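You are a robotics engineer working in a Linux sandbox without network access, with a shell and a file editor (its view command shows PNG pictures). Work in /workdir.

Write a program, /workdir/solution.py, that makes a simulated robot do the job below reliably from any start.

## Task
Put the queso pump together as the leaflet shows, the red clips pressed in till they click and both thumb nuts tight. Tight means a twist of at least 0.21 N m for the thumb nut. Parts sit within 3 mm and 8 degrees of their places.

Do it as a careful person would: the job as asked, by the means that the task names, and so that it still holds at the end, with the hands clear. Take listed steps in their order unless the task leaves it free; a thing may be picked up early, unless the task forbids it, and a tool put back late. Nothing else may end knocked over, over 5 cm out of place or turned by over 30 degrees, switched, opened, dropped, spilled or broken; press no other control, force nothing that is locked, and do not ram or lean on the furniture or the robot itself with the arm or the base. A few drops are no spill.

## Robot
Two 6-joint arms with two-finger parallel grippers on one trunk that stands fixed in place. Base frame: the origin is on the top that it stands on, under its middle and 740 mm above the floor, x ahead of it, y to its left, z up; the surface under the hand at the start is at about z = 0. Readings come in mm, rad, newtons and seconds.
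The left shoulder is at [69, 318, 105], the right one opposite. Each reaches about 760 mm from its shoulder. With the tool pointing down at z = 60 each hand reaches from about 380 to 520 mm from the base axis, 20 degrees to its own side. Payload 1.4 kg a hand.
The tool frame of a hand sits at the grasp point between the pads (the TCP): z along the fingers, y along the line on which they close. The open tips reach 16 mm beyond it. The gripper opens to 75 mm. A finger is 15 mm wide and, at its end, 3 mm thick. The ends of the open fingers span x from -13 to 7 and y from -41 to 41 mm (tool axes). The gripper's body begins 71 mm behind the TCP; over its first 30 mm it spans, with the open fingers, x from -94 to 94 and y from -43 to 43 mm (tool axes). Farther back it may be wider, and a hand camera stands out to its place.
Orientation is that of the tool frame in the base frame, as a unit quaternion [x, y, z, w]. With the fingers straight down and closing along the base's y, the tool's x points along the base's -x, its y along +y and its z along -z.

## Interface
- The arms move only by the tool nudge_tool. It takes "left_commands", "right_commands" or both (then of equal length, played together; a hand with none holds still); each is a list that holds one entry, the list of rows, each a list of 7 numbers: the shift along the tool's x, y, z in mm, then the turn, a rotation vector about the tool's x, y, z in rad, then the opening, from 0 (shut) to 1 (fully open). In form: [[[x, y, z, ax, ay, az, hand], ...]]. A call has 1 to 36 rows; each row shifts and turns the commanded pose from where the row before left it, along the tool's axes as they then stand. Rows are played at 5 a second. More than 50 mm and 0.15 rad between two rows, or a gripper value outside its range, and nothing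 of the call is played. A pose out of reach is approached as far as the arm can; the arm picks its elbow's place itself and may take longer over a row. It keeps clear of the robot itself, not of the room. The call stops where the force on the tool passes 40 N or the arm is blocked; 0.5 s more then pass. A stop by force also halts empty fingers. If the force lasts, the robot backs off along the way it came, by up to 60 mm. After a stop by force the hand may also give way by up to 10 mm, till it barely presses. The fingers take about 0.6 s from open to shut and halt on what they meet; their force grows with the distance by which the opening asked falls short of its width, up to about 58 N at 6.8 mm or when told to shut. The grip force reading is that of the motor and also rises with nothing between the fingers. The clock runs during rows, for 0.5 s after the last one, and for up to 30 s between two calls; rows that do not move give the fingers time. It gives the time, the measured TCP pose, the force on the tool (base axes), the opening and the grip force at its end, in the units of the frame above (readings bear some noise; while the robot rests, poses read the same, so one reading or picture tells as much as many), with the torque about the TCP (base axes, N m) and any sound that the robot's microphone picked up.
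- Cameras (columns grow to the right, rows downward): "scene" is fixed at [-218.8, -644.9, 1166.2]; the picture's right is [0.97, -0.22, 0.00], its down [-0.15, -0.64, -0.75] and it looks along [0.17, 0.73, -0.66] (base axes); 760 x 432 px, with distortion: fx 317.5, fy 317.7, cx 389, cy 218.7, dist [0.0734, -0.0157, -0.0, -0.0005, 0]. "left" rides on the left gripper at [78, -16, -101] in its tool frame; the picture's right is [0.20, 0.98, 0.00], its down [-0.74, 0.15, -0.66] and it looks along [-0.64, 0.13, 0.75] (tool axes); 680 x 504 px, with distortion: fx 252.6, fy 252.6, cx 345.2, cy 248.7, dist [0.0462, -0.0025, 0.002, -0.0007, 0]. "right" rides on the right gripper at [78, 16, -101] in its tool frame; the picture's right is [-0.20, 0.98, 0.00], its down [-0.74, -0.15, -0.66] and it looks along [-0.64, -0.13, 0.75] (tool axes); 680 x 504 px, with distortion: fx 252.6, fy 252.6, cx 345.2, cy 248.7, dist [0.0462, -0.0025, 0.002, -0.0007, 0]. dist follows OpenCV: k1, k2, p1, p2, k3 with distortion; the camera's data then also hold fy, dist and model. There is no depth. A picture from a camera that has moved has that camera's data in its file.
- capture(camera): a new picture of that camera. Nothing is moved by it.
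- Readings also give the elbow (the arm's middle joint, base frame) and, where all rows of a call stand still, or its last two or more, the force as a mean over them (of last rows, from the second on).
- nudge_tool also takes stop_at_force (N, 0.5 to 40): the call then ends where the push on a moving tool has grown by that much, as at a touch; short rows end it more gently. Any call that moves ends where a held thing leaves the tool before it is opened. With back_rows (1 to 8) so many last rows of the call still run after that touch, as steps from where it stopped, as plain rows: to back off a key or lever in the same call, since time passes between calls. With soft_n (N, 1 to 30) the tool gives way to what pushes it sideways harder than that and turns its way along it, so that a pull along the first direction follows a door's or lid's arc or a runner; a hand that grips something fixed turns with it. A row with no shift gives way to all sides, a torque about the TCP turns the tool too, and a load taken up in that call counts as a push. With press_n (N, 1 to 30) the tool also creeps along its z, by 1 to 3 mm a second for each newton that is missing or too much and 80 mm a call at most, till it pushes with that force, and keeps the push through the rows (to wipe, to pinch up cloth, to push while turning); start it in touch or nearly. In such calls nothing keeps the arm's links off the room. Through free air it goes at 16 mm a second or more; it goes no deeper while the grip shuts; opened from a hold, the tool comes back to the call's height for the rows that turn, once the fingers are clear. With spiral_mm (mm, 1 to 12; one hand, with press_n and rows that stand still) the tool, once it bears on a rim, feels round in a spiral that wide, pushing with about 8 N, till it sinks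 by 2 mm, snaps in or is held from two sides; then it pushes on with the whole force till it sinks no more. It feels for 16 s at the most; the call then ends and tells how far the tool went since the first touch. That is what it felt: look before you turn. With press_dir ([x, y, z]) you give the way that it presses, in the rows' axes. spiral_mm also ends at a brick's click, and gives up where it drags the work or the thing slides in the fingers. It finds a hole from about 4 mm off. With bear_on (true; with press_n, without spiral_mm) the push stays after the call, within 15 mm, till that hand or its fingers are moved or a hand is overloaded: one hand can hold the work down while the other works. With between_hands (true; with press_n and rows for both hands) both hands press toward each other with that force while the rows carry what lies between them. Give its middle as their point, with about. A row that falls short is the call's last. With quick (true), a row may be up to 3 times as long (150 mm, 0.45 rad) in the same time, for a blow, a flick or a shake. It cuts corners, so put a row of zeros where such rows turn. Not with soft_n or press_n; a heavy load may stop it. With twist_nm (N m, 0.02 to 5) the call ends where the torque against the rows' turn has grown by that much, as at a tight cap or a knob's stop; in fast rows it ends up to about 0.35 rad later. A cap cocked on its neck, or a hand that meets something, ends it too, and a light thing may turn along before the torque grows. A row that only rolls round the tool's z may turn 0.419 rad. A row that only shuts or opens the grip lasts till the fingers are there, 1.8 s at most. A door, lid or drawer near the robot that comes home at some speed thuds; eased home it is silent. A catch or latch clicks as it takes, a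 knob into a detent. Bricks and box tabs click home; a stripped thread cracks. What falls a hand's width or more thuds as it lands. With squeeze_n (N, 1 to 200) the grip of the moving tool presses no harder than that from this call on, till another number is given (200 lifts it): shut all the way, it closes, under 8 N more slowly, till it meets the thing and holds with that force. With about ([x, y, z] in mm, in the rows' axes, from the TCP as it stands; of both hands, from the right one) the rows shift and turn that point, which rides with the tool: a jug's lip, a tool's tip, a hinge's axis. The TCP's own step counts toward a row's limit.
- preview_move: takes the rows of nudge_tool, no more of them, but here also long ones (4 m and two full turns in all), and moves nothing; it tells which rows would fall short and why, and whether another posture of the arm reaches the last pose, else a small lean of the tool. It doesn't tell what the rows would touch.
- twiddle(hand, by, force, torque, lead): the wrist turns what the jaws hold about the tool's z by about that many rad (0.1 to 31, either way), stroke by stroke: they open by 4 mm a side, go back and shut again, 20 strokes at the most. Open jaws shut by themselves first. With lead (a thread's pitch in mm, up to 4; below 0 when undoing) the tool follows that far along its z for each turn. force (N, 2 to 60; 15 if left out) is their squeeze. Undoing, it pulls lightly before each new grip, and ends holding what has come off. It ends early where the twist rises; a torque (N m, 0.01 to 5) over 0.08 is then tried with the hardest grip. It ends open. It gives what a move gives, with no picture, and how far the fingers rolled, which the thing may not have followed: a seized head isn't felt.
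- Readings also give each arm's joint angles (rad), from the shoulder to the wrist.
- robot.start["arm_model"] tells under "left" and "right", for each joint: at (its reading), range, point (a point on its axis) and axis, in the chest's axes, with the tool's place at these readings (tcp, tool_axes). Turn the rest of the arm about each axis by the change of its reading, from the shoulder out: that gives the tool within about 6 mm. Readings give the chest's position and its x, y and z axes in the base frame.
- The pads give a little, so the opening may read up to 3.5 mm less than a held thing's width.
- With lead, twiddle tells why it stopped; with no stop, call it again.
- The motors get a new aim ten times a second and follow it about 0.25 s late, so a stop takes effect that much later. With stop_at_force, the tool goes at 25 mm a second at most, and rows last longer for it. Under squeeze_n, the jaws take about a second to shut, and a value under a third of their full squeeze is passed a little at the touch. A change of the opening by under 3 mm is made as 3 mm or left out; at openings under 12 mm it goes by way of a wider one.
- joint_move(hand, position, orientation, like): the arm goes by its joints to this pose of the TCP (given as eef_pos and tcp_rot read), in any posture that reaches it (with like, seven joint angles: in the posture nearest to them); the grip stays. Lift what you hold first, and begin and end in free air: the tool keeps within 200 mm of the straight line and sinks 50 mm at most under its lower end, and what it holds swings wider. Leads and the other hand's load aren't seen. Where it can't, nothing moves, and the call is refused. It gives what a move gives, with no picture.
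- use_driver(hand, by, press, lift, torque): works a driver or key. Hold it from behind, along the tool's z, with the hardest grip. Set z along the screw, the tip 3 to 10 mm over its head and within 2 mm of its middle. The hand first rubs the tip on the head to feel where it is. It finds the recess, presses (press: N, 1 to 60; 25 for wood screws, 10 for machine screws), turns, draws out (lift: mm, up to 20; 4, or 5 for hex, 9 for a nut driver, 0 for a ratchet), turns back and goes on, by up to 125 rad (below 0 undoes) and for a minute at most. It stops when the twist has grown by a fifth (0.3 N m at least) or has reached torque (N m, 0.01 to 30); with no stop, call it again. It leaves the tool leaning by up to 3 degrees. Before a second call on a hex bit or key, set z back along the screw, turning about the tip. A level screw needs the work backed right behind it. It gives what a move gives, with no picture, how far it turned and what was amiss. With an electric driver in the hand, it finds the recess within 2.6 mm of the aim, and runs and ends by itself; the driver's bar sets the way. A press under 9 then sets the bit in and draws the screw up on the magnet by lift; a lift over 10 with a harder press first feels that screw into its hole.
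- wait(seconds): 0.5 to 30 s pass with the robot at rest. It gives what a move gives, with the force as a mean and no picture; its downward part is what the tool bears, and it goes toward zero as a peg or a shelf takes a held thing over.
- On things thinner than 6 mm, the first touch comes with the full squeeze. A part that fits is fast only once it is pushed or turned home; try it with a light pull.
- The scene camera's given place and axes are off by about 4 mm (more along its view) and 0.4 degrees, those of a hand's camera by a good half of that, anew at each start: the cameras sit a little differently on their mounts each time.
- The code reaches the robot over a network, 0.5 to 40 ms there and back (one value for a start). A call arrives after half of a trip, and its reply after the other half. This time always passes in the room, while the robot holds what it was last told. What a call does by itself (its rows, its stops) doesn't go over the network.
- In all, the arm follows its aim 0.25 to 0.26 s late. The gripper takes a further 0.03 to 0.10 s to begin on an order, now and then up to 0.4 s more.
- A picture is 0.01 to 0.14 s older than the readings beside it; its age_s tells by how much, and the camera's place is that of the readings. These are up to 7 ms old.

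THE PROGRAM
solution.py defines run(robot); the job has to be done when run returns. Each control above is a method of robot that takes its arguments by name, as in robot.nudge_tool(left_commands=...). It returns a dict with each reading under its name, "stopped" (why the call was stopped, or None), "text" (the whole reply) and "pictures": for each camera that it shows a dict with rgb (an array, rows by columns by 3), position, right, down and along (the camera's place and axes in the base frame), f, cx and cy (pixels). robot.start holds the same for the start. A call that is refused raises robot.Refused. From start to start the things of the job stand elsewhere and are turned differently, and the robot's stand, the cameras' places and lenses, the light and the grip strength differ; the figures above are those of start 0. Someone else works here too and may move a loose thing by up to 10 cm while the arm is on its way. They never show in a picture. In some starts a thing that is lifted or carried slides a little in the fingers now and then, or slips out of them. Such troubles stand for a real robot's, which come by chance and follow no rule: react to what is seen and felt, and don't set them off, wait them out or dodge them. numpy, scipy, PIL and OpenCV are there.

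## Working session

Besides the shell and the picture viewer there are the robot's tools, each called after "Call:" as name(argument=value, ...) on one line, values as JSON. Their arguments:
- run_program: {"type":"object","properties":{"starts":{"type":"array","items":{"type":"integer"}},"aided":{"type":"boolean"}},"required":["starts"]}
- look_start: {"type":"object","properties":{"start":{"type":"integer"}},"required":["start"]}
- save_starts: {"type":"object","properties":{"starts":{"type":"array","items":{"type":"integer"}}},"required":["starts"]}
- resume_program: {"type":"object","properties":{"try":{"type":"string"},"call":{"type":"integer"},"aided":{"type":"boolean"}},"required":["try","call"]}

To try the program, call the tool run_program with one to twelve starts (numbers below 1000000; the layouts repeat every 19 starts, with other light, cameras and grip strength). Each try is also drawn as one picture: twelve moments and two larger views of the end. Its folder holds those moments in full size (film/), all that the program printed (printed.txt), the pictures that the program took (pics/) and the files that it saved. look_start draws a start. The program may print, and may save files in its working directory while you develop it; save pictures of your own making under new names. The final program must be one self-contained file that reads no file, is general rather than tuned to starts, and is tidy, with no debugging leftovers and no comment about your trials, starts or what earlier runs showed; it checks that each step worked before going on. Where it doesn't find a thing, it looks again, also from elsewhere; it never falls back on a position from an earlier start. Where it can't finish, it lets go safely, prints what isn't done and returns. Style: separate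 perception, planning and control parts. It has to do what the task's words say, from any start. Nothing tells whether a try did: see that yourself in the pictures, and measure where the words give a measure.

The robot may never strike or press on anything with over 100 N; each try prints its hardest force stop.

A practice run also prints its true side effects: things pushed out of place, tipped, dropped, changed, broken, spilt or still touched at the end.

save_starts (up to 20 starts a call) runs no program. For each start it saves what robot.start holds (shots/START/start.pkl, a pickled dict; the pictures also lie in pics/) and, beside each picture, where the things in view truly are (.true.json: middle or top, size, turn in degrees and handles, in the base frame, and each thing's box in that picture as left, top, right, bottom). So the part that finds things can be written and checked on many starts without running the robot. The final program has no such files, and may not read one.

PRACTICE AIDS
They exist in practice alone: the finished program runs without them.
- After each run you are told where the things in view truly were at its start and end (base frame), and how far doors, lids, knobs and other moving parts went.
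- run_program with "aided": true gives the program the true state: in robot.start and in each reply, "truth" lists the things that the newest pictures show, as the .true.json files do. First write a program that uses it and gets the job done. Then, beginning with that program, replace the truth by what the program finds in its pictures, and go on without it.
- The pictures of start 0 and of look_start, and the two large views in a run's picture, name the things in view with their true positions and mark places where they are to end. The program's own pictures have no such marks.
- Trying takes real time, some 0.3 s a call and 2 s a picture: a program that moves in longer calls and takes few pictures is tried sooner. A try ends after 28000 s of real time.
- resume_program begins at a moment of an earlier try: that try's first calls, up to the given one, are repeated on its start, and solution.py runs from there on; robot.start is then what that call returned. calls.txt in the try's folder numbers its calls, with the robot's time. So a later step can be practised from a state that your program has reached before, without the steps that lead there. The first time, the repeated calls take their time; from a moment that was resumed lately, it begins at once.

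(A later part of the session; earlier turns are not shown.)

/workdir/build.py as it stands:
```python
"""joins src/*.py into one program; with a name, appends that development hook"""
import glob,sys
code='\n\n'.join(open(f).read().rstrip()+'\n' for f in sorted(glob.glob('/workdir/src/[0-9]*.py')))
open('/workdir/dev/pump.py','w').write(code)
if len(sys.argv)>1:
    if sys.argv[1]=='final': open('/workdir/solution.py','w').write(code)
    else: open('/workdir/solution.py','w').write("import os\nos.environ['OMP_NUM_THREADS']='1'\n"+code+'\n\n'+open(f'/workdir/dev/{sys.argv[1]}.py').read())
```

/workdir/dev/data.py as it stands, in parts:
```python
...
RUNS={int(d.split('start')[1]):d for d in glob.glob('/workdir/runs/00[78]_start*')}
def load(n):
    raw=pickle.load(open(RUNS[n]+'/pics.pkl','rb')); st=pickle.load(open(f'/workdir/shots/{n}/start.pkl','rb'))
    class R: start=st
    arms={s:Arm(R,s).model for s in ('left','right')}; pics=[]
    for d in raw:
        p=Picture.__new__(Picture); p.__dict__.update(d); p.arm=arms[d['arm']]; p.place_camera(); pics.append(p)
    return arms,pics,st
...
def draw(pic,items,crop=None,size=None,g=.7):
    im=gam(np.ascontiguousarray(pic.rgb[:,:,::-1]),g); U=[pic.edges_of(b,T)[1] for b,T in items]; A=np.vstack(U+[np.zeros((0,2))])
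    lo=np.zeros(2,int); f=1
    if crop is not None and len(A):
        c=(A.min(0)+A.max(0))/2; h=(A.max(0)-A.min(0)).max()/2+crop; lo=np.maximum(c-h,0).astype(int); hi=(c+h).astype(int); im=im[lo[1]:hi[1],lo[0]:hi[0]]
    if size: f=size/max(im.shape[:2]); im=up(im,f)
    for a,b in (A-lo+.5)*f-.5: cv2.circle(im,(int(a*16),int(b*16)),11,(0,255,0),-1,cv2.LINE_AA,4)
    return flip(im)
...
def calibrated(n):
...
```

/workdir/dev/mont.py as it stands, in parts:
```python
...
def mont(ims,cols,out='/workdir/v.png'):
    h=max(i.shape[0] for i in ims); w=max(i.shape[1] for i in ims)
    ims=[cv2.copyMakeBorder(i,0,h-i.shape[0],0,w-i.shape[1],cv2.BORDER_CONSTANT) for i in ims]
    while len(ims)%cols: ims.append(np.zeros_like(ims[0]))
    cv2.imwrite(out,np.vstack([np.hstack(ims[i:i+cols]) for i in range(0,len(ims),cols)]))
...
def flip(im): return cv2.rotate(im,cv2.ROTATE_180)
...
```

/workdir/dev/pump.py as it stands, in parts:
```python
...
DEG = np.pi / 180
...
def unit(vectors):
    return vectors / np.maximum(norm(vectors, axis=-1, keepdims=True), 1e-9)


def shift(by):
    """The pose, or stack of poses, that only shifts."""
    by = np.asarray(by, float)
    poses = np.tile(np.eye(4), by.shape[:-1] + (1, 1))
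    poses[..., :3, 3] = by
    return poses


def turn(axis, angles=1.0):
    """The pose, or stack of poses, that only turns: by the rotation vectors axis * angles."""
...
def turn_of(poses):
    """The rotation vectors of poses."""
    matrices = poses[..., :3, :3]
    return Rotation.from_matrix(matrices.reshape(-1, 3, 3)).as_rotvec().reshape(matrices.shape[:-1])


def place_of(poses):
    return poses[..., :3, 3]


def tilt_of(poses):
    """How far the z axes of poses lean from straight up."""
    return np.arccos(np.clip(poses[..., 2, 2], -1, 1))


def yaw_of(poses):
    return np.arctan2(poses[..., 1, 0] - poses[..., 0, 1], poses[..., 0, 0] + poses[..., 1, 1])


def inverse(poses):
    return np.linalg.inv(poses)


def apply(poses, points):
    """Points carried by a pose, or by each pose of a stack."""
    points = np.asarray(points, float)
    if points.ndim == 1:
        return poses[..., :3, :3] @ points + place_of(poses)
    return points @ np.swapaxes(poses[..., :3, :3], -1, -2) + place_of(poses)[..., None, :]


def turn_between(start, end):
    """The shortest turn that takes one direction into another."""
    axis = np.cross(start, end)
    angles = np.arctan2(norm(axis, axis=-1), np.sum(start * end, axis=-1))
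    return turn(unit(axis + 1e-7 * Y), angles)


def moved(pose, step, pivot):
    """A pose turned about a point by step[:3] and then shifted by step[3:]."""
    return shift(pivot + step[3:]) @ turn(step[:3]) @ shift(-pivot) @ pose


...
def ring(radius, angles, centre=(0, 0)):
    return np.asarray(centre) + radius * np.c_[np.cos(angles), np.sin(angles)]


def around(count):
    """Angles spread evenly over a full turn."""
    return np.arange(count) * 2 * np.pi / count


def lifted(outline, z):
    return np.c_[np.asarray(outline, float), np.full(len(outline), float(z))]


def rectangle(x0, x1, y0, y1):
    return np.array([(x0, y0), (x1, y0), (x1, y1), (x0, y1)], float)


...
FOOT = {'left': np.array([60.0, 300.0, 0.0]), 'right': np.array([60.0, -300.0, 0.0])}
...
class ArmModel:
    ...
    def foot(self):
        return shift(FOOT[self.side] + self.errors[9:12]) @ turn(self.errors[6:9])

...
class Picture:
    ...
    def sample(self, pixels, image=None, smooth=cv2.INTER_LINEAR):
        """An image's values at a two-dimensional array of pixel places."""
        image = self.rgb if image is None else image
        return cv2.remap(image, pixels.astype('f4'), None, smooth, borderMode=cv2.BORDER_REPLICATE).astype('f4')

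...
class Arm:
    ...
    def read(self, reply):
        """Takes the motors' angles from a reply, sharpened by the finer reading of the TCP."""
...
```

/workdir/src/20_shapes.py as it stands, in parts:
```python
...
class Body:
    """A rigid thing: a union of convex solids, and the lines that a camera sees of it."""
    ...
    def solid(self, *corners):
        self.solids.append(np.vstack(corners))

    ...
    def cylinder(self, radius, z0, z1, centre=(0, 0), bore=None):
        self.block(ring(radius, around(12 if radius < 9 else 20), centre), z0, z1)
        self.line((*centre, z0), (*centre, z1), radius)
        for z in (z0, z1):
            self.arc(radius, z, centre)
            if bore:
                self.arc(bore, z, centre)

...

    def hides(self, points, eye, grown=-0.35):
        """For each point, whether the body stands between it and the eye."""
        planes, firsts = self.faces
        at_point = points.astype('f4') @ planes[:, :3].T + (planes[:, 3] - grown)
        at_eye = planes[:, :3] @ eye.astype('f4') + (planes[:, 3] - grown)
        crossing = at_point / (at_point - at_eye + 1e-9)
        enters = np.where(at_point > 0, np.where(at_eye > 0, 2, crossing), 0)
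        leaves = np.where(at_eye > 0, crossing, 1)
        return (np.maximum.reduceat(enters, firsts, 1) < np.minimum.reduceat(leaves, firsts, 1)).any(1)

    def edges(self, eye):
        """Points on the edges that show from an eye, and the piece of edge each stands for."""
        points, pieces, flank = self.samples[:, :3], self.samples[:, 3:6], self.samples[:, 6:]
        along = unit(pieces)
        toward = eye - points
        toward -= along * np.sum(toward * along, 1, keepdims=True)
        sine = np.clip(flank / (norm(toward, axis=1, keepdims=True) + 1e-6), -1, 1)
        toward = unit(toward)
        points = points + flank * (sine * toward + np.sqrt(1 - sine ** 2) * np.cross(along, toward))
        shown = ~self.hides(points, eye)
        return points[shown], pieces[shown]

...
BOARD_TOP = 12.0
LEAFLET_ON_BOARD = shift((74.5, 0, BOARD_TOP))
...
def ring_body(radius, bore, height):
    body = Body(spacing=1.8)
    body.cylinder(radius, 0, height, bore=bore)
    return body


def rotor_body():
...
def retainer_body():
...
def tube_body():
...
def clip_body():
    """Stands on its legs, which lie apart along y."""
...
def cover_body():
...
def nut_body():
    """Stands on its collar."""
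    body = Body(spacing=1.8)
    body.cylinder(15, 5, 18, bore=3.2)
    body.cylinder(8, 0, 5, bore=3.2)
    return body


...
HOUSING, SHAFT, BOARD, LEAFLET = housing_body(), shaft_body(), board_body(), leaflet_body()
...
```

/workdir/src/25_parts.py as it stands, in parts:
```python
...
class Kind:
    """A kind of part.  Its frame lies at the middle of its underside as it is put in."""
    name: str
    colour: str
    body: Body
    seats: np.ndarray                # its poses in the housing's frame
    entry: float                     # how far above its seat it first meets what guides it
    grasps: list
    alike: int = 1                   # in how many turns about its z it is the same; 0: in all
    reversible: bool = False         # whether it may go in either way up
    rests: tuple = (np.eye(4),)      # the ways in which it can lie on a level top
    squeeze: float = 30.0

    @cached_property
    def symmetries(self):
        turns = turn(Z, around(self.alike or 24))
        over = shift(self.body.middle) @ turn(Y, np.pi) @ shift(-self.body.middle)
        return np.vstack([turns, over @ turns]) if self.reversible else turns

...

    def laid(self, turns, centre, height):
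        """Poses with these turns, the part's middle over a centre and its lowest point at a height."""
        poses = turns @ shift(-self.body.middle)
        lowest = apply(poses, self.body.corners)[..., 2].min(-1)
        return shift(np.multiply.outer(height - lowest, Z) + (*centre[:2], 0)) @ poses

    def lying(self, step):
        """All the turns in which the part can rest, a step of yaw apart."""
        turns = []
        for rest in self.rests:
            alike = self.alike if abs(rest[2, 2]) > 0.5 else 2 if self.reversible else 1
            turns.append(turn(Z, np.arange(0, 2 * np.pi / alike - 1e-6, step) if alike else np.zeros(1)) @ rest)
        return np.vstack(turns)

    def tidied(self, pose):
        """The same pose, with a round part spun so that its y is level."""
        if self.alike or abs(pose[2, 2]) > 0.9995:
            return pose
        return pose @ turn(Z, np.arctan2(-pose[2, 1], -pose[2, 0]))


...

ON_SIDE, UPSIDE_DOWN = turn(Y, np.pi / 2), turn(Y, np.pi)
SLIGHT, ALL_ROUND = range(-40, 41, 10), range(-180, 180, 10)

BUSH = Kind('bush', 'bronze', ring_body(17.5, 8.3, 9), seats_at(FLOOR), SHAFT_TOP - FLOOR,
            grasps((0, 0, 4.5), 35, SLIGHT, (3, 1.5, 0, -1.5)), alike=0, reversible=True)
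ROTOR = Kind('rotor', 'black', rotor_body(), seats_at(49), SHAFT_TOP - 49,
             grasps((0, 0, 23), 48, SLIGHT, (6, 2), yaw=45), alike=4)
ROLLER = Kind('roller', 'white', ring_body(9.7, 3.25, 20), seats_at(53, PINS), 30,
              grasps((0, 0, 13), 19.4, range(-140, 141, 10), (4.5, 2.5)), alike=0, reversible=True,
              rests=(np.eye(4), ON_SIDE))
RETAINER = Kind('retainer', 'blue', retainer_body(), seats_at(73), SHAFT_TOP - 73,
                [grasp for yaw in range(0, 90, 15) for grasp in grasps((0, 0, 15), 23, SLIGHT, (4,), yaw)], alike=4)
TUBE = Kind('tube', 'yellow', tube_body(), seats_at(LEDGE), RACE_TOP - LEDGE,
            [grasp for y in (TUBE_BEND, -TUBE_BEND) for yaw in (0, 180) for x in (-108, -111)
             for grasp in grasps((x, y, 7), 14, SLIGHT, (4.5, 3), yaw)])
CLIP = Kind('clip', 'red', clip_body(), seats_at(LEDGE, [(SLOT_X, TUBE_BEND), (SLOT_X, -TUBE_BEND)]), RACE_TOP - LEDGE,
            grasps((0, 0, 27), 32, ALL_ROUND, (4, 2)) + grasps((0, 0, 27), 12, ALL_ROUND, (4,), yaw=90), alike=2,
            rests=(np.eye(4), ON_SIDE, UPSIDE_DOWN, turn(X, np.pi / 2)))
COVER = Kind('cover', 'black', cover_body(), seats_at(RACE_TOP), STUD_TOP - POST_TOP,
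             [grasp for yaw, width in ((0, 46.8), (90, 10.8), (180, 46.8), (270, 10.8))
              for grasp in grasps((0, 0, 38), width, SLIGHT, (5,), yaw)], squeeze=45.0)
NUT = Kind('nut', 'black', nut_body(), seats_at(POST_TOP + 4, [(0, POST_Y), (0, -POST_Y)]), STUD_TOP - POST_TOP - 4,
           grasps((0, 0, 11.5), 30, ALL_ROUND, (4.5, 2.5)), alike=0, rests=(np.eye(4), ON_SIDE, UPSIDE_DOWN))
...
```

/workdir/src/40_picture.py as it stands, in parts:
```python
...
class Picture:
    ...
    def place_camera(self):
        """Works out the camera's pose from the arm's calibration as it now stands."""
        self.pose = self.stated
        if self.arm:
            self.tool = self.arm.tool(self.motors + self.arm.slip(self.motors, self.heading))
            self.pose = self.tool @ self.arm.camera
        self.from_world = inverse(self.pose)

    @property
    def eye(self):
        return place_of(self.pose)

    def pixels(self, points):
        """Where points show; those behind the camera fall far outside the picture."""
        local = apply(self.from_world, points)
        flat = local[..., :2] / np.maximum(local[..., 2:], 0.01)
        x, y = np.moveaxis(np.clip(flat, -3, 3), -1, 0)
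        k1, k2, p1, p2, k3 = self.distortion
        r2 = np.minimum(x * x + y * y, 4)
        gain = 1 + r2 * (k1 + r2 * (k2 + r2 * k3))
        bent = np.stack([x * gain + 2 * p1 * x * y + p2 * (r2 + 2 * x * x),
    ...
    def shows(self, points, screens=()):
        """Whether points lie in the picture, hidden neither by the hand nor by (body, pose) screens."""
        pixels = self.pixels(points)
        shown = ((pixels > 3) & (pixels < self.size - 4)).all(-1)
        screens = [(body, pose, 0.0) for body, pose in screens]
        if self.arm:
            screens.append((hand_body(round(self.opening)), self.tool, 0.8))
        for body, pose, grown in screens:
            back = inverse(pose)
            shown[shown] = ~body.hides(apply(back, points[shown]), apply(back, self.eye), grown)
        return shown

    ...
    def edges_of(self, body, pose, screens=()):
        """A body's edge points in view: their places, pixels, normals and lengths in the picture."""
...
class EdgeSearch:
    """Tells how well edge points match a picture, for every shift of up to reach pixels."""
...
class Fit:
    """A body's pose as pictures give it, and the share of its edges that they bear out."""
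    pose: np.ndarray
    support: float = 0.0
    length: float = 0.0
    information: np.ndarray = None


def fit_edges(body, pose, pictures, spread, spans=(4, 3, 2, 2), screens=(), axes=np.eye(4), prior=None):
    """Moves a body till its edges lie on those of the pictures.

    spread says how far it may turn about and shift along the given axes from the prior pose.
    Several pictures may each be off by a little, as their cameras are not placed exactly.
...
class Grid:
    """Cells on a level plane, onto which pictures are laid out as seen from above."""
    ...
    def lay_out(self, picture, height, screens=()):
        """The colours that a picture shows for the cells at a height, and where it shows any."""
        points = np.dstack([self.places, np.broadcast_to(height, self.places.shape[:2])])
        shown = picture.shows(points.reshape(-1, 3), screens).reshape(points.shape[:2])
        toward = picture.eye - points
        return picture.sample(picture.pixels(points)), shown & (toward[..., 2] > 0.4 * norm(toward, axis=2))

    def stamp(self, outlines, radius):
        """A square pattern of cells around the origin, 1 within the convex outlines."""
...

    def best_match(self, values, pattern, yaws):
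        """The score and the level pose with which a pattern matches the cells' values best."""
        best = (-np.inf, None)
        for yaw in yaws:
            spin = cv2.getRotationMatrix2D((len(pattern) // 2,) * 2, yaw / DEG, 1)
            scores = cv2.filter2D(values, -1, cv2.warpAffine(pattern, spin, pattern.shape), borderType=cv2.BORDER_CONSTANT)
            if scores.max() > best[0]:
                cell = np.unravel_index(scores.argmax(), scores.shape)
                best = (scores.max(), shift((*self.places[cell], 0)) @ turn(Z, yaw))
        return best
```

View /workdir/v.png

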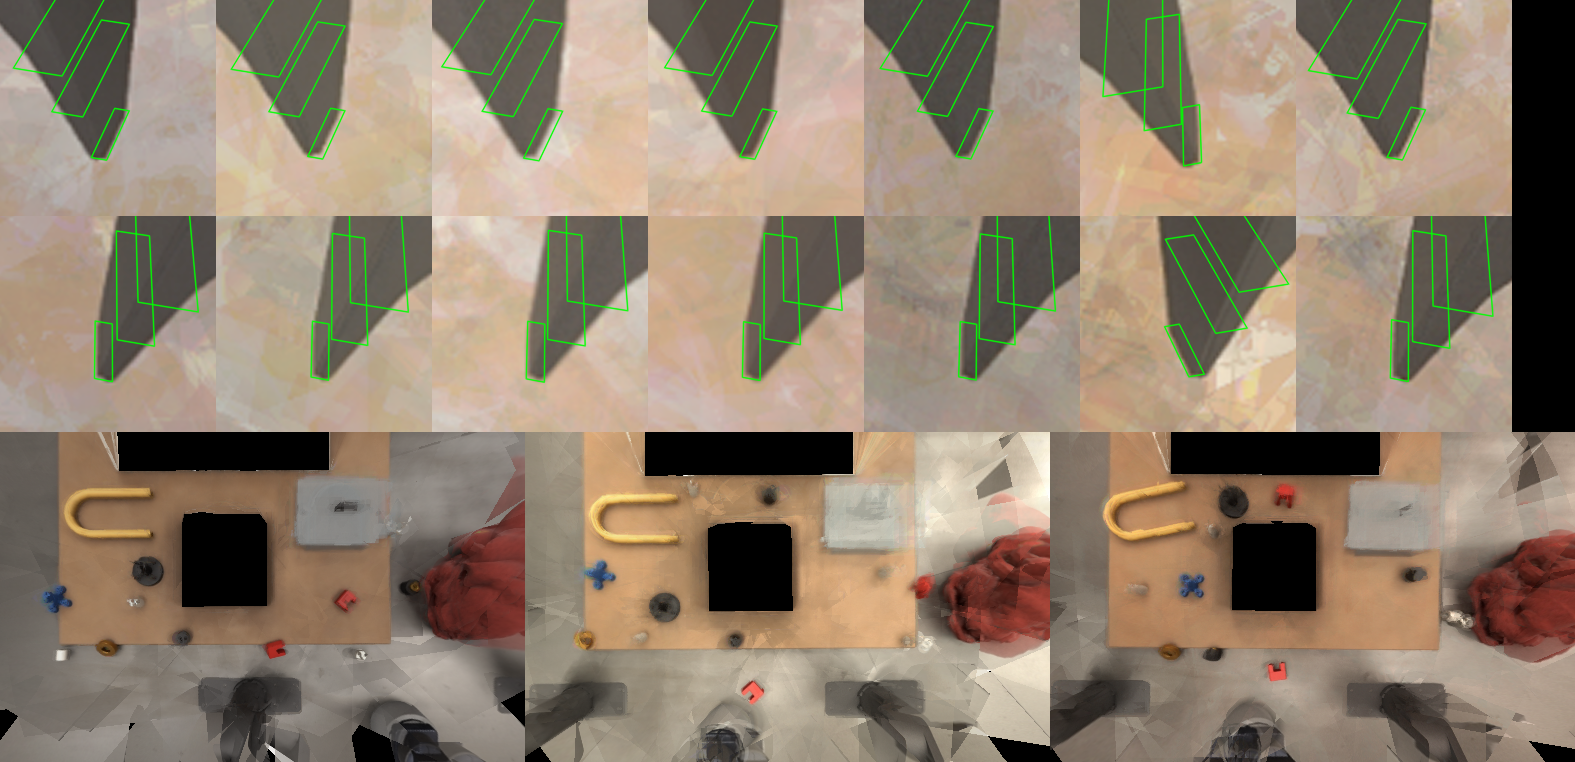

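```bash
cd /workdir && cat > src/44_site.py <<'E'
# ----------------------------------------------------------------------------------------------
# Perception: what is known of the work place
# ----------------------------------------------------------------------------------------------

@dataclass(eq=False)
class Part:
    kind: Kind
    pose: np.ndarray
    seat: int = None                 # the index of its seat, once it is put in

    @property
    def middle(self):
        return apply(self.pose, self.kind.body.middle)


@dataclass
class Site:
    board: np.ndarray
    housing: np.ndarray = None
    shaft_turn: np.ndarray = field(default_factory=lambda: np.eye(4))
    parts: list = field(default_factory=list)       # all that are not in a hand
    heaps: list = field(default_factory=list)       # outline and height of each layer of cloth

    @property
    def leaflet(self):
        return self.board @ LEAFLET_ON_BOARD

    def seat(self, kind, index):
        on_shaft = self.shaft_turn if kind in (ROTOR, ROLLER, RETAINER) else np.eye(4)
        return self.housing @ on_shaft @ kind.seats[index]

    def open_seats(self, kind):
        taken = [part.seat for part in self.parts if part.kind is kind]
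        return [index for index in range(len(kind.seats)) if index not in taken]

    def loose(self, kind=None):
        return [part for part in self.parts if part.seat is None and kind in (None, part.kind)]

    def move_housing(self, pose):
        """Takes a new pose of the housing, which carries along what is mounted in it."""
        for part in self.parts:
            if part.seat is not None:
                part.pose = pose @ inverse(self.housing) @ part.pose
        self.housing = pose

    def bodies(self, without=None):
        """The housing and the parts, as (body, pose) pairs."""
        return ([(HOUSING, self.housing), (SHAFT, self.housing @ self.shaft_turn)]
                + [(part.kind.body, part.pose) for part in self.parts if part is not without])

    def screens(self, point, without=None):
        """What may hide something at a point."""
        return [(body, pose) for body, pose in self.bodies(without)
                if norm(apply(pose, body.middle) - point) < body.radius + 120]

    def inside_board(self, points):
        """How far points lie inside the board's edge; below zero if off the board."""
        flat = (points[..., :2] - place_of(self.board)[:2]) @ self.board[:2, :2]
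        return (np.array([270, 330]) - np.abs(flat)).min(-1)

    def surface(self, points):
        """The height of the board, or of the table beside it."""
        return np.where(self.inside_board(points) > 0, BOARD_TOP, 0.0)

    def settled(self, kind, poses):
        """Poses raised or lowered till the part touches the board or the table."""
        skin = apply(poses, kind.skin)
        return shift(np.multiply.outer((self.surface(skin) - skin[..., 2]).max(-1), Z)) @ poses
E
cat > src/46_parts.py <<'E'
# ----------------------------------------------------------------------------------------------
# Perception: loose parts
# ----------------------------------------------------------------------------------------------

def has_colour(name, colours, shown):
    """Which cells of a laid-out picture have a colour; white and black go by the surroundings."""
    red, green, blue = np.moveaxis(colours + 4, -1, 0)
    if name == 'red':
        return (red > 1.9 * green) & (red > 1.9 * blue)
    if name == 'blue':
        return (blue > 1.25 * red) & (blue > 1.1 * green)
    if name == 'golden':
        return (green > 1.68 * blue) & (red > green) & (red < 1.8 * green)
    light, weight = np.log(green), shown.astype('f4')
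    light = light - cv2.blur(light * weight, (45, 45)) / (cv2.blur(weight, (45, 45)) + 1e-6)
    if name == 'white':
        return (light > 0.17) & (red < 1.3 * blue) & (blue < 1.1 * red)
    return (light < -0.25) & (red < 1.4 * blue) & (blue < 1.2 * red)


def colour_share(name, grid, heights, pictures, screens):
    """For each cell, the share of the views in which it has a colour; near views count more."""
    votes, views = 0.0, 0.15
    for picture in pictures:
        colours, shown = grid.lay_out(picture, heights, screens)
        weight = shown * np.minimum(1, 250 / norm(np.dstack([grid.places, heights]) - picture.eye, axis=2)) ** 2
        votes, views = votes + weight * has_colour(name, colours, shown), views + weight
    return (votes / views).astype('f4')


def find_cloth(pictures, site):
    """Layers of the large red heap, from where all views agree on it."""
    grid = Grid(place_of(site.board)[:2] - (400, 700), place_of(site.board)[:2] + (200, 520), 6.0)
    heaps, below = [], 1
    for height in range(10, 170, 25):
        share = colour_share('red', grid, np.full(grid.places.shape[:2], height), pictures, [(LEAFLET, site.leaflet)])
        below = cv2.morphologyEx((share > 0.6).astype('u1') & below, cv2.MORPH_OPEN, np.ones((9, 9)))
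        for outline in cv2.findContours(below, cv2.RETR_EXTERNAL, cv2.CHAIN_APPROX_SIMPLE)[0]:
            heaps.append((grid.places[outline[:, 0, 1], outline[:, 0, 0]], height + 12))
    return heaps


def search_parts(kind, count, pictures, site, area):
    """Looks for up to so many more parts of a kind within an area, and enters them in the site."""
    grid = Grid(*area, 2.0)
    colour, marks, height = kind.mark
    share = colour_share(colour, grid, site.surface(grid.places) + height, pictures, [(HOUSING, site.housing), (LEAFLET, site.leaflet)])
    taken = [apply(part.pose, solid) for part in site.parts for solid in part.kind.body.solids] + [outline for outline, _ in site.heaps[:1]]
    for corners in taken + [ring(62, around(12), foot[:2]) for foot in (*FOOT.values(), np.zeros(2))]:
        grid.clear(share, corners[:, :2])
    extent = norm(np.vstack(marks), axis=1).max()
    inner = grid.stamp(marks, extent + 16)
    outer = cv2.dilate(inner, np.ones((13, 13))) - cv2.dilate(inner, np.ones((5, 5)))
    pattern = inner / inner.sum() - outer / outer.sum()
    found = 0
    for _ in range(count + 5):
        score, spot = grid.best_match(share, pattern, around(90) if kind.large else [0])
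        if found == count or score < 0.12:
            break
        fit = locate(kind, spot, pictures, site)
        if fit:
            site.parts.append(Part(kind, fit.pose))
            found += 1
        blots = apply(fit.pose, kind.body.corners)[None] if fit else [apply(spot, lifted(1.2 * mark, 0)) for mark in marks]
        for corners in blots:
            grid.clear(share, corners[:, :2])


def best_views(middle, radius, pictures, screens, count=4):
    """The nearest pictures that show most of a ball, from directions that differ."""
    probes = middle + 0.6 * radius * np.vstack([np.eye(3), -np.eye(3)[:2], np.zeros(3)])
    toward = np.array([picture.eye for picture in pictures]) - middle
    worth = np.array([picture.shows(probes, screens).mean() ** 3 for picture in pictures]) / norm(toward, axis=1)
    worth[worth < max(0.3 * worth.max(), 4e-4)] = 0
    chosen = []
    while len(chosen) < count and worth.any():
        best = worth.argmax()
        chosen.append(pictures[best])
        worth *= np.clip(norm(unit(toward) - unit(toward[best]), axis=1) / 0.5, 0, 1)
    return chosen


def likeliest(body, poses, pictures, reach, screens=(), count=4):
    """Those of some poses whose edges match best, each shifted by up to reach (x, y, z) to do so."""
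    offsets = np.stack(np.meshgrid(*(np.linspace(-r, r, 2 * round(r / 1.5) + 1) for r in reach)), -1).reshape(-1, 3)
    middles = apply(poses, body.middle)
    totals = np.zeros((len(poses), len(offsets)))
    for picture in pictures:
        moves = np.round(picture.pixels(middles.mean(0) + offsets) - picture.pixels(middles.mean(0))).astype(int)
        search = EdgeSearch(picture, np.vstack(picture.pixels(apply(poses, body.corners))), np.abs(moves).max() + 1)
        for total, pose in zip(totals, poses):
            _, pixels, normals, lengths = picture.edges_of(body, pose, screens)
            scores = cv2.dilate(search.scores(pixels, normals, lengths), np.ones((2, 2))) - 0.3 * lengths.sum()
            total += scores[moves[:, 1] + search.reach, moves[:, 0] + search.reach]
    return [shift(offsets[totals[best].argmax()]) @ poses[best] for best in np.argsort(-totals.max(1))[:count]]


def at_rest(kind, fit, pictures, site, screens):
    """A fit made again on the condition that the part rests flat, if the pictures allow that."""
    ups = [fit.pose[:3, :3] @ kind.symmetries[:, :3, :3] @ rest[2, :3] for rest in kind.rests]
    up = max(np.vstack(ups), key=lambda direction: direction[2])
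    middle = apply(fit.pose, kind.body.middle)
    if not kind.alike and abs(fit.pose[2, 2]) < 0.5:
        up = unit(Z - fit.pose[:3, 2] * fit.pose[2, 2])
    flat = site.settled(kind, moved(fit.pose, np.r_[turn_of(turn_between(up, Z)), 0, 0, 0], middle))
    if up[2] < np.cos(14 * DEG) or norm(apply(flat, kind.body.middle) - middle) > 8:
        return fit
    resting = fit_edges(kind.body, flat, pictures, (0.003, 0.003, 0.2, 8, 8, 0.5), (4, 3, 2, 2), screens)
    return resting if resting.support > fit.support - 0.06 else fit


def locate(kind, spot, pictures, site):
    """The fit of a part that lies about a spot, however it is turned; None if there is none."""
    body = kind.body
    middle = apply(spot, body.middle * kind.large) * (1, 1, 0)
    middle[2] = site.surface(middle) + body.middle[2]
    screens = site.screens(middle)
    views = best_views(middle, body.radius, pictures, screens)
    if not views:
        return None
    if kind.large:
        flat = turn(Z, yaw_of(spot) + np.array([-3, 0, 3, 177, 180, 183]) * DEG)
        leaning = np.vstack([turn(axis, 6 * DEG) @ flat[1::3] for axis in lifted(ring(1, around(6)), 0)])
    else:
        flat, leaning = kind.lying(12 * DEG), kind.tumbled(20 * DEG)
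    best = Fit(spot)
    for turns, reach in ((flat, (9, 9, 3)), (leaning, (9, 9, 6))):
        poses = site.settled(kind, kind.laid(turns, middle, 0))
        fits = [fit_edges(body, pose, views, (0.25, 0.25, 0.25, 5, 5, 5), (4, 3, 3, 2, 2), screens)
                for pose in likeliest(body, poses, views[:3], reach, screens)]
        best = max(fits + [best], key=lambda fit: fit.merit)
        if best.support > 0.55 and abs(site.inside_board(middle)) > body.radius + 8:
            break
    return at_rest(kind, best, views, site, screens) if best.support > 0.4 else None
E
python3 - <<'E'
s=open('/workdir/src/40_picture.py').read()
s=s.replace('''    information: np.ndarray = None
''','''    information: np.ndarray = None

    @property
    def merit(self):
        """Ranks rival fits: edges that are borne out count for it, those that are not against."""
        return (self.support - 0.3) * self.length
''')
s=s.replace('''    def best_match(self''','''    def clear(self, values, corners):
        """Sets the values of the cells within a convex outline to zero."""
        cells = np.round((corners - self.low)[:, ::-1] / self.cell).astype('i4')
        cv2.fillConvexPoly(values, cv2.convexHull(cells), 0)

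    def best_match(self''')
s=s.replace('''        for body, pose, grown in screens:
            back = inverse(pose)
            shown[shown] = ~body.hides(apply(back, points[shown]), apply(back, self.eye), grown)
''','''        for body, pose, grown in screens:
            back = inverse(pose)
            shown[shown] = ~body.hides(apply(back, points[shown]), apply(back, self.eye), grown)
''')
open('/workdir/src/40_picture.py','w').write(s)
s=open('/workdir/src/20_shapes.py').read()
a=s.index('    def hides(self'); b=s.index('    def edges(self')
s=s[:a]+'''    def hides(self, points, eye, grown=-0.35):
        """For each point, whether the body stands between it and the eye."""
        rays = points - eye
        nearest = np.clip(rays @ (self.middle - eye) / np.sum(rays * rays, 1), 0, 1)
        hidden = norm(eye + nearest[:, None] * rays - self.middle, axis=1) < self.radius + 1
        if hidden.any():
            planes, firsts = self.faces
            at_point = planes[:, :3] @ points[hidden].T.astype('f4') + (planes[:, 3:] - grown)
            at_eye = planes[:, :3] @ eye[:, None].astype('f4') + (planes[:, 3:] - grown)
            crossing = at_point / (at_point - at_eye + 1e-9)
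            enters = np.where(at_point > 0, np.where(at_eye > 0, 2, crossing), 0)
            leaves = np.where(at_eye > 0, crossing, 1)
            hidden[hidden] = (np.maximum.reduceat(enters, firsts) < np.minimum.reduceat(leaves, firsts)).any(0)
        return hidden

'''+s[b:]
open('/workdir/src/20_shapes.py','w').write(s)
s=open('/workdir/src/25_parts.py').read()
s=s.replace("    colour: str\n    body: Body\n","    body: Body\n    mark: tuple                      # a colour, the outlines that have it from above, their height\n")
s=s.replace('''    def laid(self''','''    @property
    def large(self):
        return self.body.radius > 60

    def laid(self''')
s=s.replace('''    def tidied(self''','''    def tumbled(self, step):
        """Turns that cover every way in which the part may lean, about a step apart."""
        steepest = np.pi / 2 if self.reversible else np.pi if len(self.rests) > 1 else np.pi / 3
        spins = turn(Z, np.arange(0, 2 * np.pi / self.alike - 1e-6, step) if self.alike else np.zeros(1))
        return np.vstack([turn(Z, way) @ turn(Y, lean) @ spins for lean in np.arange(step, steepest + 0.1, step)
                          for way in around(round(2 * np.pi * np.sin(lean) / step))])

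    def tidied(self''')
s=s.replace('''ON_SIDE, UPSIDE_DOWN =''','''def disc(radius):
    return [ring(radius, around(16))]


ON_SIDE, UPSIDE_DOWN =''')
s=s.replace("Kind('bush', 'bronze', ring_body(17.5, 8.3, 9),","Kind('bush', ring_body(17.5, 8.3, 9), ('golden', disc(17), 9),")
s=s.replace("Kind('rotor', 'black', rotor_body(),","Kind('rotor', rotor_body(), ('black', disc(29), 6),")
s=s.replace("Kind('roller', 'white', ring_body(9.7, 3.25, 20),","Kind('roller', ring_body(9.7, 3.25, 20), ('white', disc(10), 17),")
s=s.replace("Kind('retainer', 'blue', retainer_body(),","Kind('retainer', retainer_body(), ('blue', disc(20), 8),")
s=s.replace("Kind('tube', 'yellow', tube_body(),","Kind('tube', tube_body(), ('golden', [solid[:, :2] for solid in tube_body().solids], 7),")
s=s.replace("Kind('clip', 'red', clip_body(),","Kind('clip', clip_body(), ('red', disc(16), 10),")
s=s.replace("Kind('cover', 'black', cover_body(),","Kind('cover', cover_body(), ('black', [rectangle(-6, 6, -23, 23)], 38),")
s=s.replace("Kind('nut', 'black', nut_body(),","Kind('nut', nut_body(), ('black', disc(15), 14),")
open('/workdir/src/25_parts.py','w').write(s)
E
python3 build.py; cat > dev/t_parts.py <<'E'
from data import *
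import io
ims=[]
for n in [int(a) for a in sys.argv[1:]] or sorted(RUNS):
    arms,pics,H,B,L,parts=calibrated(n); site=Site(B,H); t0=time.time(); site.heaps=find_cloth(pics,site)
    area=(place_of(B)[:2]-(400,430),place_of(B)[:2]+(90,430)); line=f'{n} cloth{len(site.heaps)} {time.time()-t0:.0f}s'
    fits=[]; loc=P.locate
    def spy(kind,spot,pictures,site):
        f=loc(kind,spot,pictures,site); fits.append(f); return f
    P.locate=spy
    for kind in (TUBE,COVER,RETAINER,ROTOR,BUSH,CLIP,NUT,ROLLER):
        t1=time.time(); fits.clear(); search_parts(kind,len(kind.seats),pics,site,area); line+=f' |{kind.name[:3]} {time.time()-t1:.0f}s'
        for f in fits:
            if f is None: line+=' x'; continue
            m=apply(f.pose,kind.body.middle); t=min([t for t in parts if t['name']==kind.name],key=lambda t:norm(t['at']-m)); d=norm(t['at']-m); dt=tilt_of(f.pose)/DEG-t['tilt']
            if kind.reversible: dt=min(abs(dt),abs(180-tilt_of(f.pose)/DEG-t['tilt']))
            dy=((yaw_of(f.pose)-yaw_of(B))/DEG-t['yaw']-90+180)%360-180 if kind.large else 0
            bad=d>5 or abs(dt)>5 or abs(dy)>5; line+=f' {f.support:.2f}'+(f'[d{d:.0f} t{dt:.0f} y{dy:.0f}]' if bad else '')
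            if d>5 or abs(dt)>5: ims+=[draw(p,[(kind.body,f.pose)],8,150) for p in best_views(m,kind.body.radius,pics,site.screens(m,[q for q in site.parts if q.pose is f.pose][0]),2)]
        if len(site.loose(kind))<len(kind.seats): line+=' MISSING'
    P.locate=loc; print(line,flush=True); pickle.dump([(p.kind.name,p.pose) for p in site.parts]+[('heaps',site.heaps)],open(f'/tmp/parts{n}.pkl','wb'))
if ims: mont(ims[:40],10,f'/tmp/v{sys.argv[1]}.png')
E
cd dev; OMP_NUM_THREADS=1 python3 t_parts.py 0
```

```text
0 cloth4 3s |tub 5s 0.78 |cov 6s 0.84[d1 t0 y-180] |ret 6s 0.85[d6 t0 y0] |rot 5s 0.70 |bus 5s 0.83 |cli 8s 0.81 0.83 |nut 6s 0.90 x 0.74 |rol 6s 0.74 0.85 0.42[d269 t75 y0] 0.46[d271 t31 y0]
```

```bash
cd /workdir && python3 - <<'E'
s=open('/workdir/src/46_parts.py').read()
a=s.index('def colour_share'); b=s.index('def best_views')
s=s[:a]+'''class Mosaic:
    """Pictures of an area, laid out as seen from above."""

    def __init__(self, pictures, site, area, cell=2.0):
        self.grid, self.views = Grid(*area, cell), []
        self.floor = site.surface(self.grid.places)
        coarse = Grid(*area, 6.0)
        points = np.dstack([coarse.places, site.surface(coarse.places) + 12])
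        for picture in pictures:
            shown = coarse.lay_out(picture, points[..., 2], [(HOUSING, site.housing), (LEAFLET, site.leaflet)])[1]
            weight = shown * np.minimum(1, 250 / norm(points - picture.eye, axis=2)) ** 2
            self.views.append((picture, cv2.resize(weight.astype('f4'), self.floor.shape[::-1])))

    def share(self, colour, height):
        """For each cell, the share of the views in which it has a colour; near views count more."""
        points = np.dstack([self.grid.places, self.floor + height])
        votes, views = 0.0, 0.15
        for picture, weight in self.views:
            pixels = picture.pixels(points[::3, ::3])
            pixels = cv2.warpAffine(pixels, np.eye(2, 3) * 3, weight.shape[::-1], borderMode=cv2.BORDER_REPLICATE)
            votes, views = votes + weight * has_colour(colour, picture.sample(pixels), weight > 0), views + weight
        return (votes / views).astype('f4')


def find_cloth(pictures, site):
    """Layers of the large red heap, from where all views agree on it."""
    centre = place_of(site.board)[:2]
    mosaic = Mosaic(pictures, site, (centre - (400, 700), centre + (200, 520)), 6.0)
    heaps, below = [], 1
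    for height in range(10, 170, 25):
        red = mosaic.share('red', height) > 0.6
        below = cv2.morphologyEx(red.astype('u1') & below, cv2.MORPH_OPEN, np.ones((9, 9)))
        for outline in cv2.findContours(below, cv2.RETR_EXTERNAL, cv2.CHAIN_APPROX_SIMPLE)[0]:
            heaps.append((mosaic.grid.places[outline[:, 0, 1], outline[:, 0, 0]], height + 12))
    return heaps


def search_parts(kind, count, mosaic, site):
    """Looks for up to so many more parts of a kind, and enters them in the site."""
    grid, pictures = mosaic.grid, [picture for picture, _ in mosaic.views]
    colour, marks, height = kind.mark
    share = mosaic.share(colour, height)
    taken = [apply(part.pose, solid) for part in site.parts for solid in part.kind.body.solids]
    taken += [ring(62, around(12), foot[:2]) for foot in (*FOOT.values(), np.zeros(2))]
    for corners in taken + [outline for outline, _ in site.heaps[:1]]:
        grid.clear(share, corners[:, :2])
    inner = grid.stamp(marks, norm(np.vstack(marks), axis=1).max() + 16)
    outer = cv2.dilate(inner, np.ones((13, 13))) - cv2.dilate(inner, np.ones((5, 5)))
    pattern = inner / inner.sum() - outer / outer.sum()
    mosaic.__dict__['last']=share.copy()
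    for _ in range(count + 5):
        score, spot = grid.best_match(share, pattern, around(90) if kind.large else [0])
        if not count or score < 0.12:
            break
        fit = locate(kind, spot, pictures, site)
        if fit:
            site.parts.append(Part(kind, fit.pose))
            count -= 1
        blots = apply(fit.pose, kind.body.corners)[None] if fit else [apply(spot, lifted(1.2 * mark, 0)) for mark in marks]
        for corners in blots:
            grid.clear(share, corners[:, :2])


'''+s[b:]
open('/workdir/src/46_parts.py','w').write(s)
E
python3 build.py; cat > /tmp/a.py <<'E'
import sys; sys.path.insert(0,'/workdir/dev')
from data import *
ims=[]
for n in (0,1,3,5,12,16):
    arms,pics,H,B,L,parts=calibrated(n); site=Site(B,H); t=time.time()
    m=Mosaic(pics,site,(place_of(B)[:2]-(400,430),place_of(B)[:2]+(90,430))); t1=time.time()
    im=np.dstack([m.share('black',14),m.share('white',17),m.share('golden',8)]); print(t1-t,time.time()-t1)
    im=(im*255).astype('u1')
    for t in parts:
        if t['name'] in('roller','nut'): c=(t['at'][:2]-m.grid.low)/2; cv2.circle(im,(int(c[1]),int(c[0])),14,(255,255,255) if t['name']=='roller' else (255,255,0),1)
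    ims.append(flip(im))
mont(ims,3)
E
OMP_NUM_THREADS=1 python3 /tmp/a.py
```

```text
0.6540467739105225 0.22903132438659668
1.0216150283813477 0.3865478038787842
0.5568456649780273 0.20885777473449707
1.0485265254974365 0.306077241897583
0.8257486820220947 0.29688143730163574
1.005260705947876 0.28864336013793945
```

View /workdir/v.png

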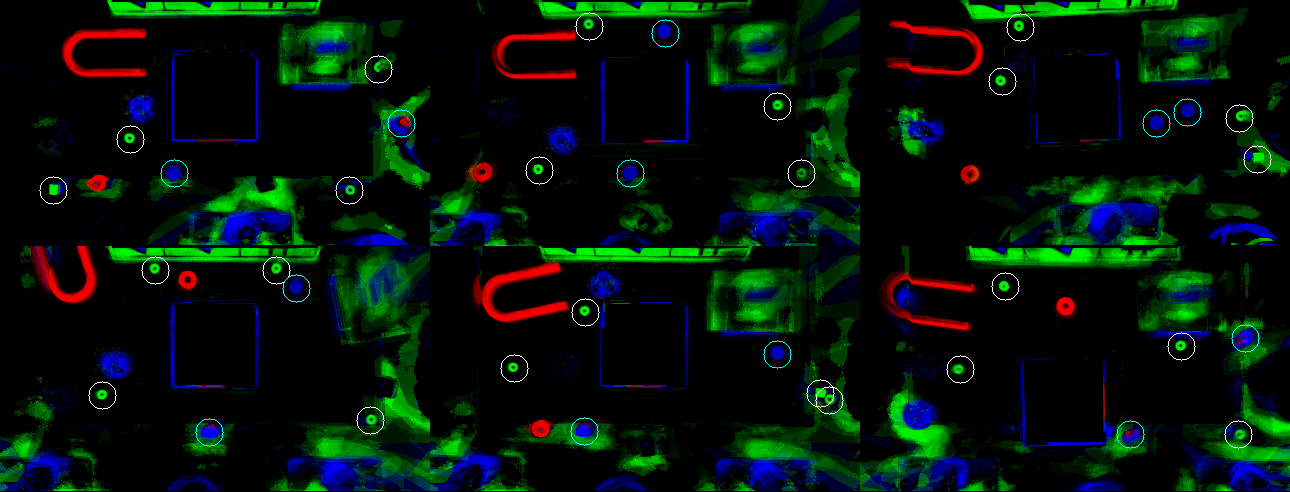

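```bash
cd /workdir && python3 - <<'E'
s=open('/workdir/src/46_parts.py').read()
a=s.index('    light, weight = np.log'); b=s.index('class Mosaic')
s=s[:a]+'''    if name == 'white':
        surroundings = cv2.morphologyEx(green, cv2.MORPH_OPEN, np.ones((17, 17)))
        return (green > 1.25 * surroundings) & (red < 1.3 * blue) & (blue < 1.1 * red)
    surroundings = cv2.morphologyEx(green, cv2.MORPH_CLOSE, np.ones((37, 37)))
    return (green < 0.66 * surroundings) & (red < 1.4 * blue) & (blue < 1.2 * red)


'''+s[b:]
s=s.replace("def has_colour(name, colours, shown):","def has_colour(name, colours):").replace("picture.sample(pixels), weight > 0)","picture.sample(pixels))")
s=s.replace("self.floor = site.surface(self.grid.places)","self.floor = BOARD_TOP * np.clip(1 + site.inside_board(self.grid.places) / 18, 0, 1)")
s=s.replace("    def share(self, colour, height):","    def share(self, colour, heights):").replace("self.floor + height])","np.broadcast_to(heights, self.floor.shape)])")
s=s.replace("mosaic.share(colour, height)","mosaic.share(colour, (BOARD_TOP if kind.large else mosaic.floor) + height)")
s=s.replace("    taken += [ring(62","    taken += [apply(site.leaflet @ shift(-8 * X), LEAFLET.corners)]\n    taken += [ring(62")
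s=s.replace("    mosaic.__dict__['last']=share.copy()\n","")
open('/workdir/src/46_parts.py','w').write(s)
s=open('/workdir/dev/t_parts.py').read()
s=s.replace("area=(place_of(B)[:2]-(400,430),place_of(B)[:2]+(90,430));","area=Mosaic(pics,site,(place_of(B)[:2]-(400,450),place_of(B)[:2]+(160,450)));").replace("pics,site,area)","area,site)").replace("bad=d>5","bad=d>8").replace("if d>5","if d>8").replace("f' |{kind.name[:3]} {time.time()-t1:.0f}s'","f' |{kind.name[:3]}'").replace("print(line,","print(line,f'{time.time()-t0:.0f}s',")
open('/workdir/dev/t_parts.py','w').write(s)
E
python3 build.py; cd dev; cat > both.sh <<'E'
#!/bin/bash
# runs a test script on all collected layouts, on two cores
rm -f /tmp/v0.png /tmp/v7.png
(OMP_NUM_THREADS=1 python3 $1 0 1 2 3 4 5 6 > /tmp/o1 2>&1 &  OMP_NUM_THREADS=1 python3 $1 7 8 9 10 12 16 17 >/tmp/o2 2>&1; wait); cat /tmp/o1 /tmp/o2
python3 - <<'F'
import cv2,numpy as np,os
a=[cv2.imread(f) for f in ('/tmp/v0.png','/tmp/v7.png') if os.path.exists(f)]
if a: w=max(x.shape[1] for x in a); cv2.imwrite('/workdir/v.png',np.vstack([np.pad(x,((0,0),(0,w-x.shape[1]),(0,0))) for x in a]))
F
E
chmod +x both.sh; ./both.sh t_parts.py
```

```text
0 cloth4 1s |tub 0.78 |cov 0.84 |ret 0.85 |rot 0.70 |bus 0.83 |cli 0.79 0.83 |nut 0.90 0.52[d252 t-43 y0] |rol 0.75 0.87 0.84 0.88[d8 t1 y0] 14s
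1 cloth3 3s |tub 0.81 |cov 0.80 |ret 0.84 |rot 0.69 |bus 0.87 |cli 0.76 0.84 |nut 0.91 0.90 |rol 0.89 0.82 0.84 0.81 14s
2 cloth5 1s |tub 0.71 |cov 0.73[d1 t0 y180] |ret 0.58[d2 t11 y0] |rot 0.69 |bus 0.79 |cli 0.83 x 0.42[d254 t-15 y0] |nut 0.90 x 0.52[d186 t143 y0] |rol x 0.80 0.87 0.82 0.83 19s
3 cloth5 1s |tub 0.73 |cov 0.80 |ret 0.80 |rot 0.70 |bus 0.87 |cli 0.84 0.83 |nut 0.87 0.89 |rol 0.87 0.80 0.82 0.62 15s
4 cloth1 1s |tub 0.80 |cov 0.83[d1 t0 y-180] |ret 0.84 |rot 0.69 |bus 0.80 |cli 0.80 0.86 |nut 0.82 0.77 |rol 0.74 0.74 0.66 0.83 10s
5 cloth6 2s |tub 0.74 |cov 0.75[d1 t0 y180] |ret 0.83 |rot 0.68 |bus 0.82 |cli 0.84 0.80 |nut 0.58[d4 t-7 y0] 0.92 |rol 0.88 0.87 0.79 0.81 12s
6 cloth4 1s |tub 0.71 |cov 0.81 |ret 0.77 |rot 0.65 |bus 0.81 |cli 0.85 0.78 |nut 0.86 0.89 |rol 0.81 0.82 0.84 0.77 9s
7 cloth3 3s |tub 0.77 |cov 0.84[d1 t0 y-180] |ret 0.81 |rot 0.65 |bus 0.84 |cli 0.81 0.81 |nut 0.88 0.92 |rol 0.77 0.83 0.84 x 0.86 18s
8 cloth2 1s |tub 0.90 |cov 0.85[d1 t0 y180] |ret 0.77 |rot 0.61 |bus 0.87 |cli 0.83 0.48[d218 t100 y0] |nut 0.94 0.92 |rol 0.88 0.83 0.81 0.88 15s
9 cloth5 1s |tub 0.69 |cov 0.77[d2 t0 y-180] |ret 0.76 |rot 0.64 |bus 0.85 |cli 0.80 0.82 |nut 0.88 0.86 |rol 0.81 0.80 0.79 0.83 8s
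10 cloth3 1s |tub 0.82 |cov 0.86 |ret 0.87 |rot 0.75 |bus 0.83 |cli 0.88 0.86 |nut 0.89 0.94 |rol 0.89 0.88 0.88 0.82 11s
12 cloth5 2s |tub 0.79 |cov 0.83 |ret 0.84 |rot 0.63 |bus 0.88 |cli 0.78 0.87 |nut 0.61[d4 t-7 y0] 0.91 |rol 0.83 0.85 0.71 0.83 9s
16 cloth7 2s |tub 0.78 |cov 0.75[d3 t1 y180] |ret 0.79 |rot 0.63 |bus 0.84 |cli 0.85 0.83 |nut 0.62[d5 t-7 y0] x 0.37[d46 t0 y0] |rol 0.80 0.85 x 0.89 0.40[d126 t55 y0] 12s
17 cloth5 1s |tub 0.59 |cov 0.68 |ret 0.74 |rot 0.65 |bus 0.73 |cli 0.75 0.79 |nut 0.87 0.85 |rol 0.80 0.83 0.77 0.64 12s
```

View /workdir/v.png

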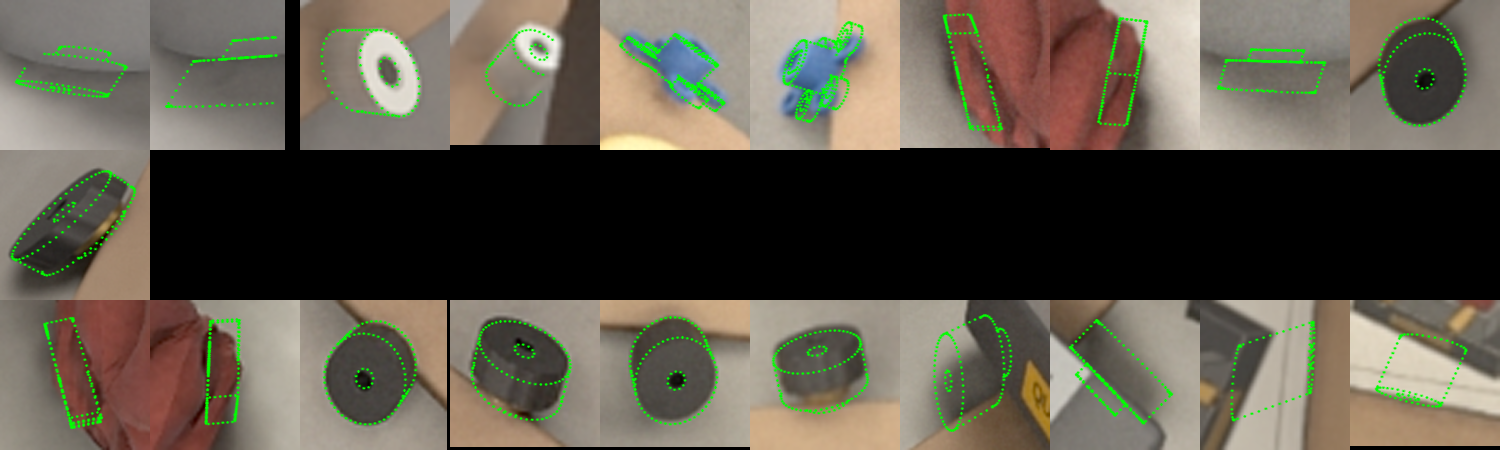

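```bash
cd /workdir && cat > /tmp/a.py <<'E'
import sys; sys.path.insert(0,'/workdir/dev')
from data import *
import warnings; warnings.simplefilter('ignore')
ims=[]; sets=[]
for n in (0,2,4,5,9,12,16):
    arms,pics,H,B,L,parts=calibrated(n); site=Site(B,H); found=pickle.load(open(f'/tmp/parts{n}.pkl','rb'))
    T=[p for k,p in found if k=='cover'][0]; g=Grid((-75,-100),(75,100),1.0); A=[]
    pts=apply(T,lifted(g.places.reshape(-1,2),24))
    for p in best_views(place_of(T),60,pics,[(HOUSING,H)],6):
        c=np.log(p.sample(p.pixels(pts).reshape(150,200,2))[...,2]+5); c=c-cv2.GaussianBlur(c,(0,0),5); c[~p.shows(pts,[(HOUSING,H)]).reshape(150,200)]=np.nan; A.append(c)
    ims.append(cv2.cvtColor(np.clip(128+np.nan_to_num(np.nanmedian(A,0))*2500,0,255).astype('u1'),cv2.COLOR_GRAY2BGR))
    for t in parts:
        if t['name']=='nut' and t['tilt']>10:
            v=best_views(t['at'],18,pics,[(HOUSING,H)]); f=locate(NUT,shift(t['at']),pics,site)
            if f: sets.append((n,t['tilt'],f.pose,v))
def nb(r,cr,ch):
    b=Body(spacing=1.8); b.cylinder(r,ch,18,bore=3.2); b.cylinder(cr,0,ch,bore=3.2); return b
res=[]
for r in (14.6,15):
  for cr in (8,9,10,11):
    for ch in (3,4,5,6):
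        b=nb(r,cr,ch); fs=[fit_edges(b,T,v,(.25,.25,.25,5,5,5),(4,3,3,2,2)) for n,t,T,v in sets]
        res.append((np.mean([f.support for f in fs]),r,cr,ch,fs,b))
res.sort(key=lambda a:-a[0])
for s,r,cr,ch,fs,b in res[:5]: print('%.2f'%s,r,cr,ch,[round(tilt_of(f.pose)/DEG-t[1]) for f,t in zip(fs,sets)],[round(f.support,2) for f in fs])
fs,b=res[0][4:]
pad=lambda im:cv2.resize(im,(200,200))
ims=[cv2.copyMakeBorder(i,0,50,0,0,cv2.BORDER_CONSTANT) for i in ims]
for k in (0,1): ims+=[pad(draw(t[3][min(k,len(t[3])-1)],[(b,f.pose)],6,200,.55)) for f,t in list(zip(fs,sets))[:7]]
mont(ims,7)
E
OMP_NUM_THREADS=1 python3 /tmp/a.py
```

```text
0.80 14.6 9 5 [-2, -2, 0, -1, 0, 0, -1, 0] [np.float64(0.88), np.float64(0.84), np.float64(0.76), np.float64(0.75), np.float64(0.8), np.float64(0.82), np.float64(0.77), np.float64(0.77)]
0.77 14.6 8 5 [-2, -2, 0, -1, 0, -2, -1, 0] [np.float64(0.79), np.float64(0.74), np.float64(0.83), np.float64(0.77), np.float64(0.82), np.float64(0.66), np.float64(0.78), np.float64(0.77)]
0.76 14.6 9 6 [-1, -2, 0, 0, 0, 0, 0, -1] [np.float64(0.84), np.float64(0.81), np.float64(0.78), np.float64(0.68), np.float64(0.76), np.float64(0.8), np.float64(0.7), np.float64(0.76)]
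0.76 14.6 9 4 [-2, -2, 0, -3, 0, 0, 2, -3] [np.float64(0.87), np.float64(0.83), np.float64(0.74), np.float64(0.73), np.float64(0.75), np.float64(0.76), np.float64(0.71), np.float64(0.69)]
0.76 14.6 8 6 [0, -1, 0, 1, 0, 0, 0, -1] [np.float64(0.8), np.float64(0.73), np.float64(0.8), np.float64(0.69), np.float64(0.78), np.float64(0.8), np.float64(0.71), np.float64(0.76)]
```

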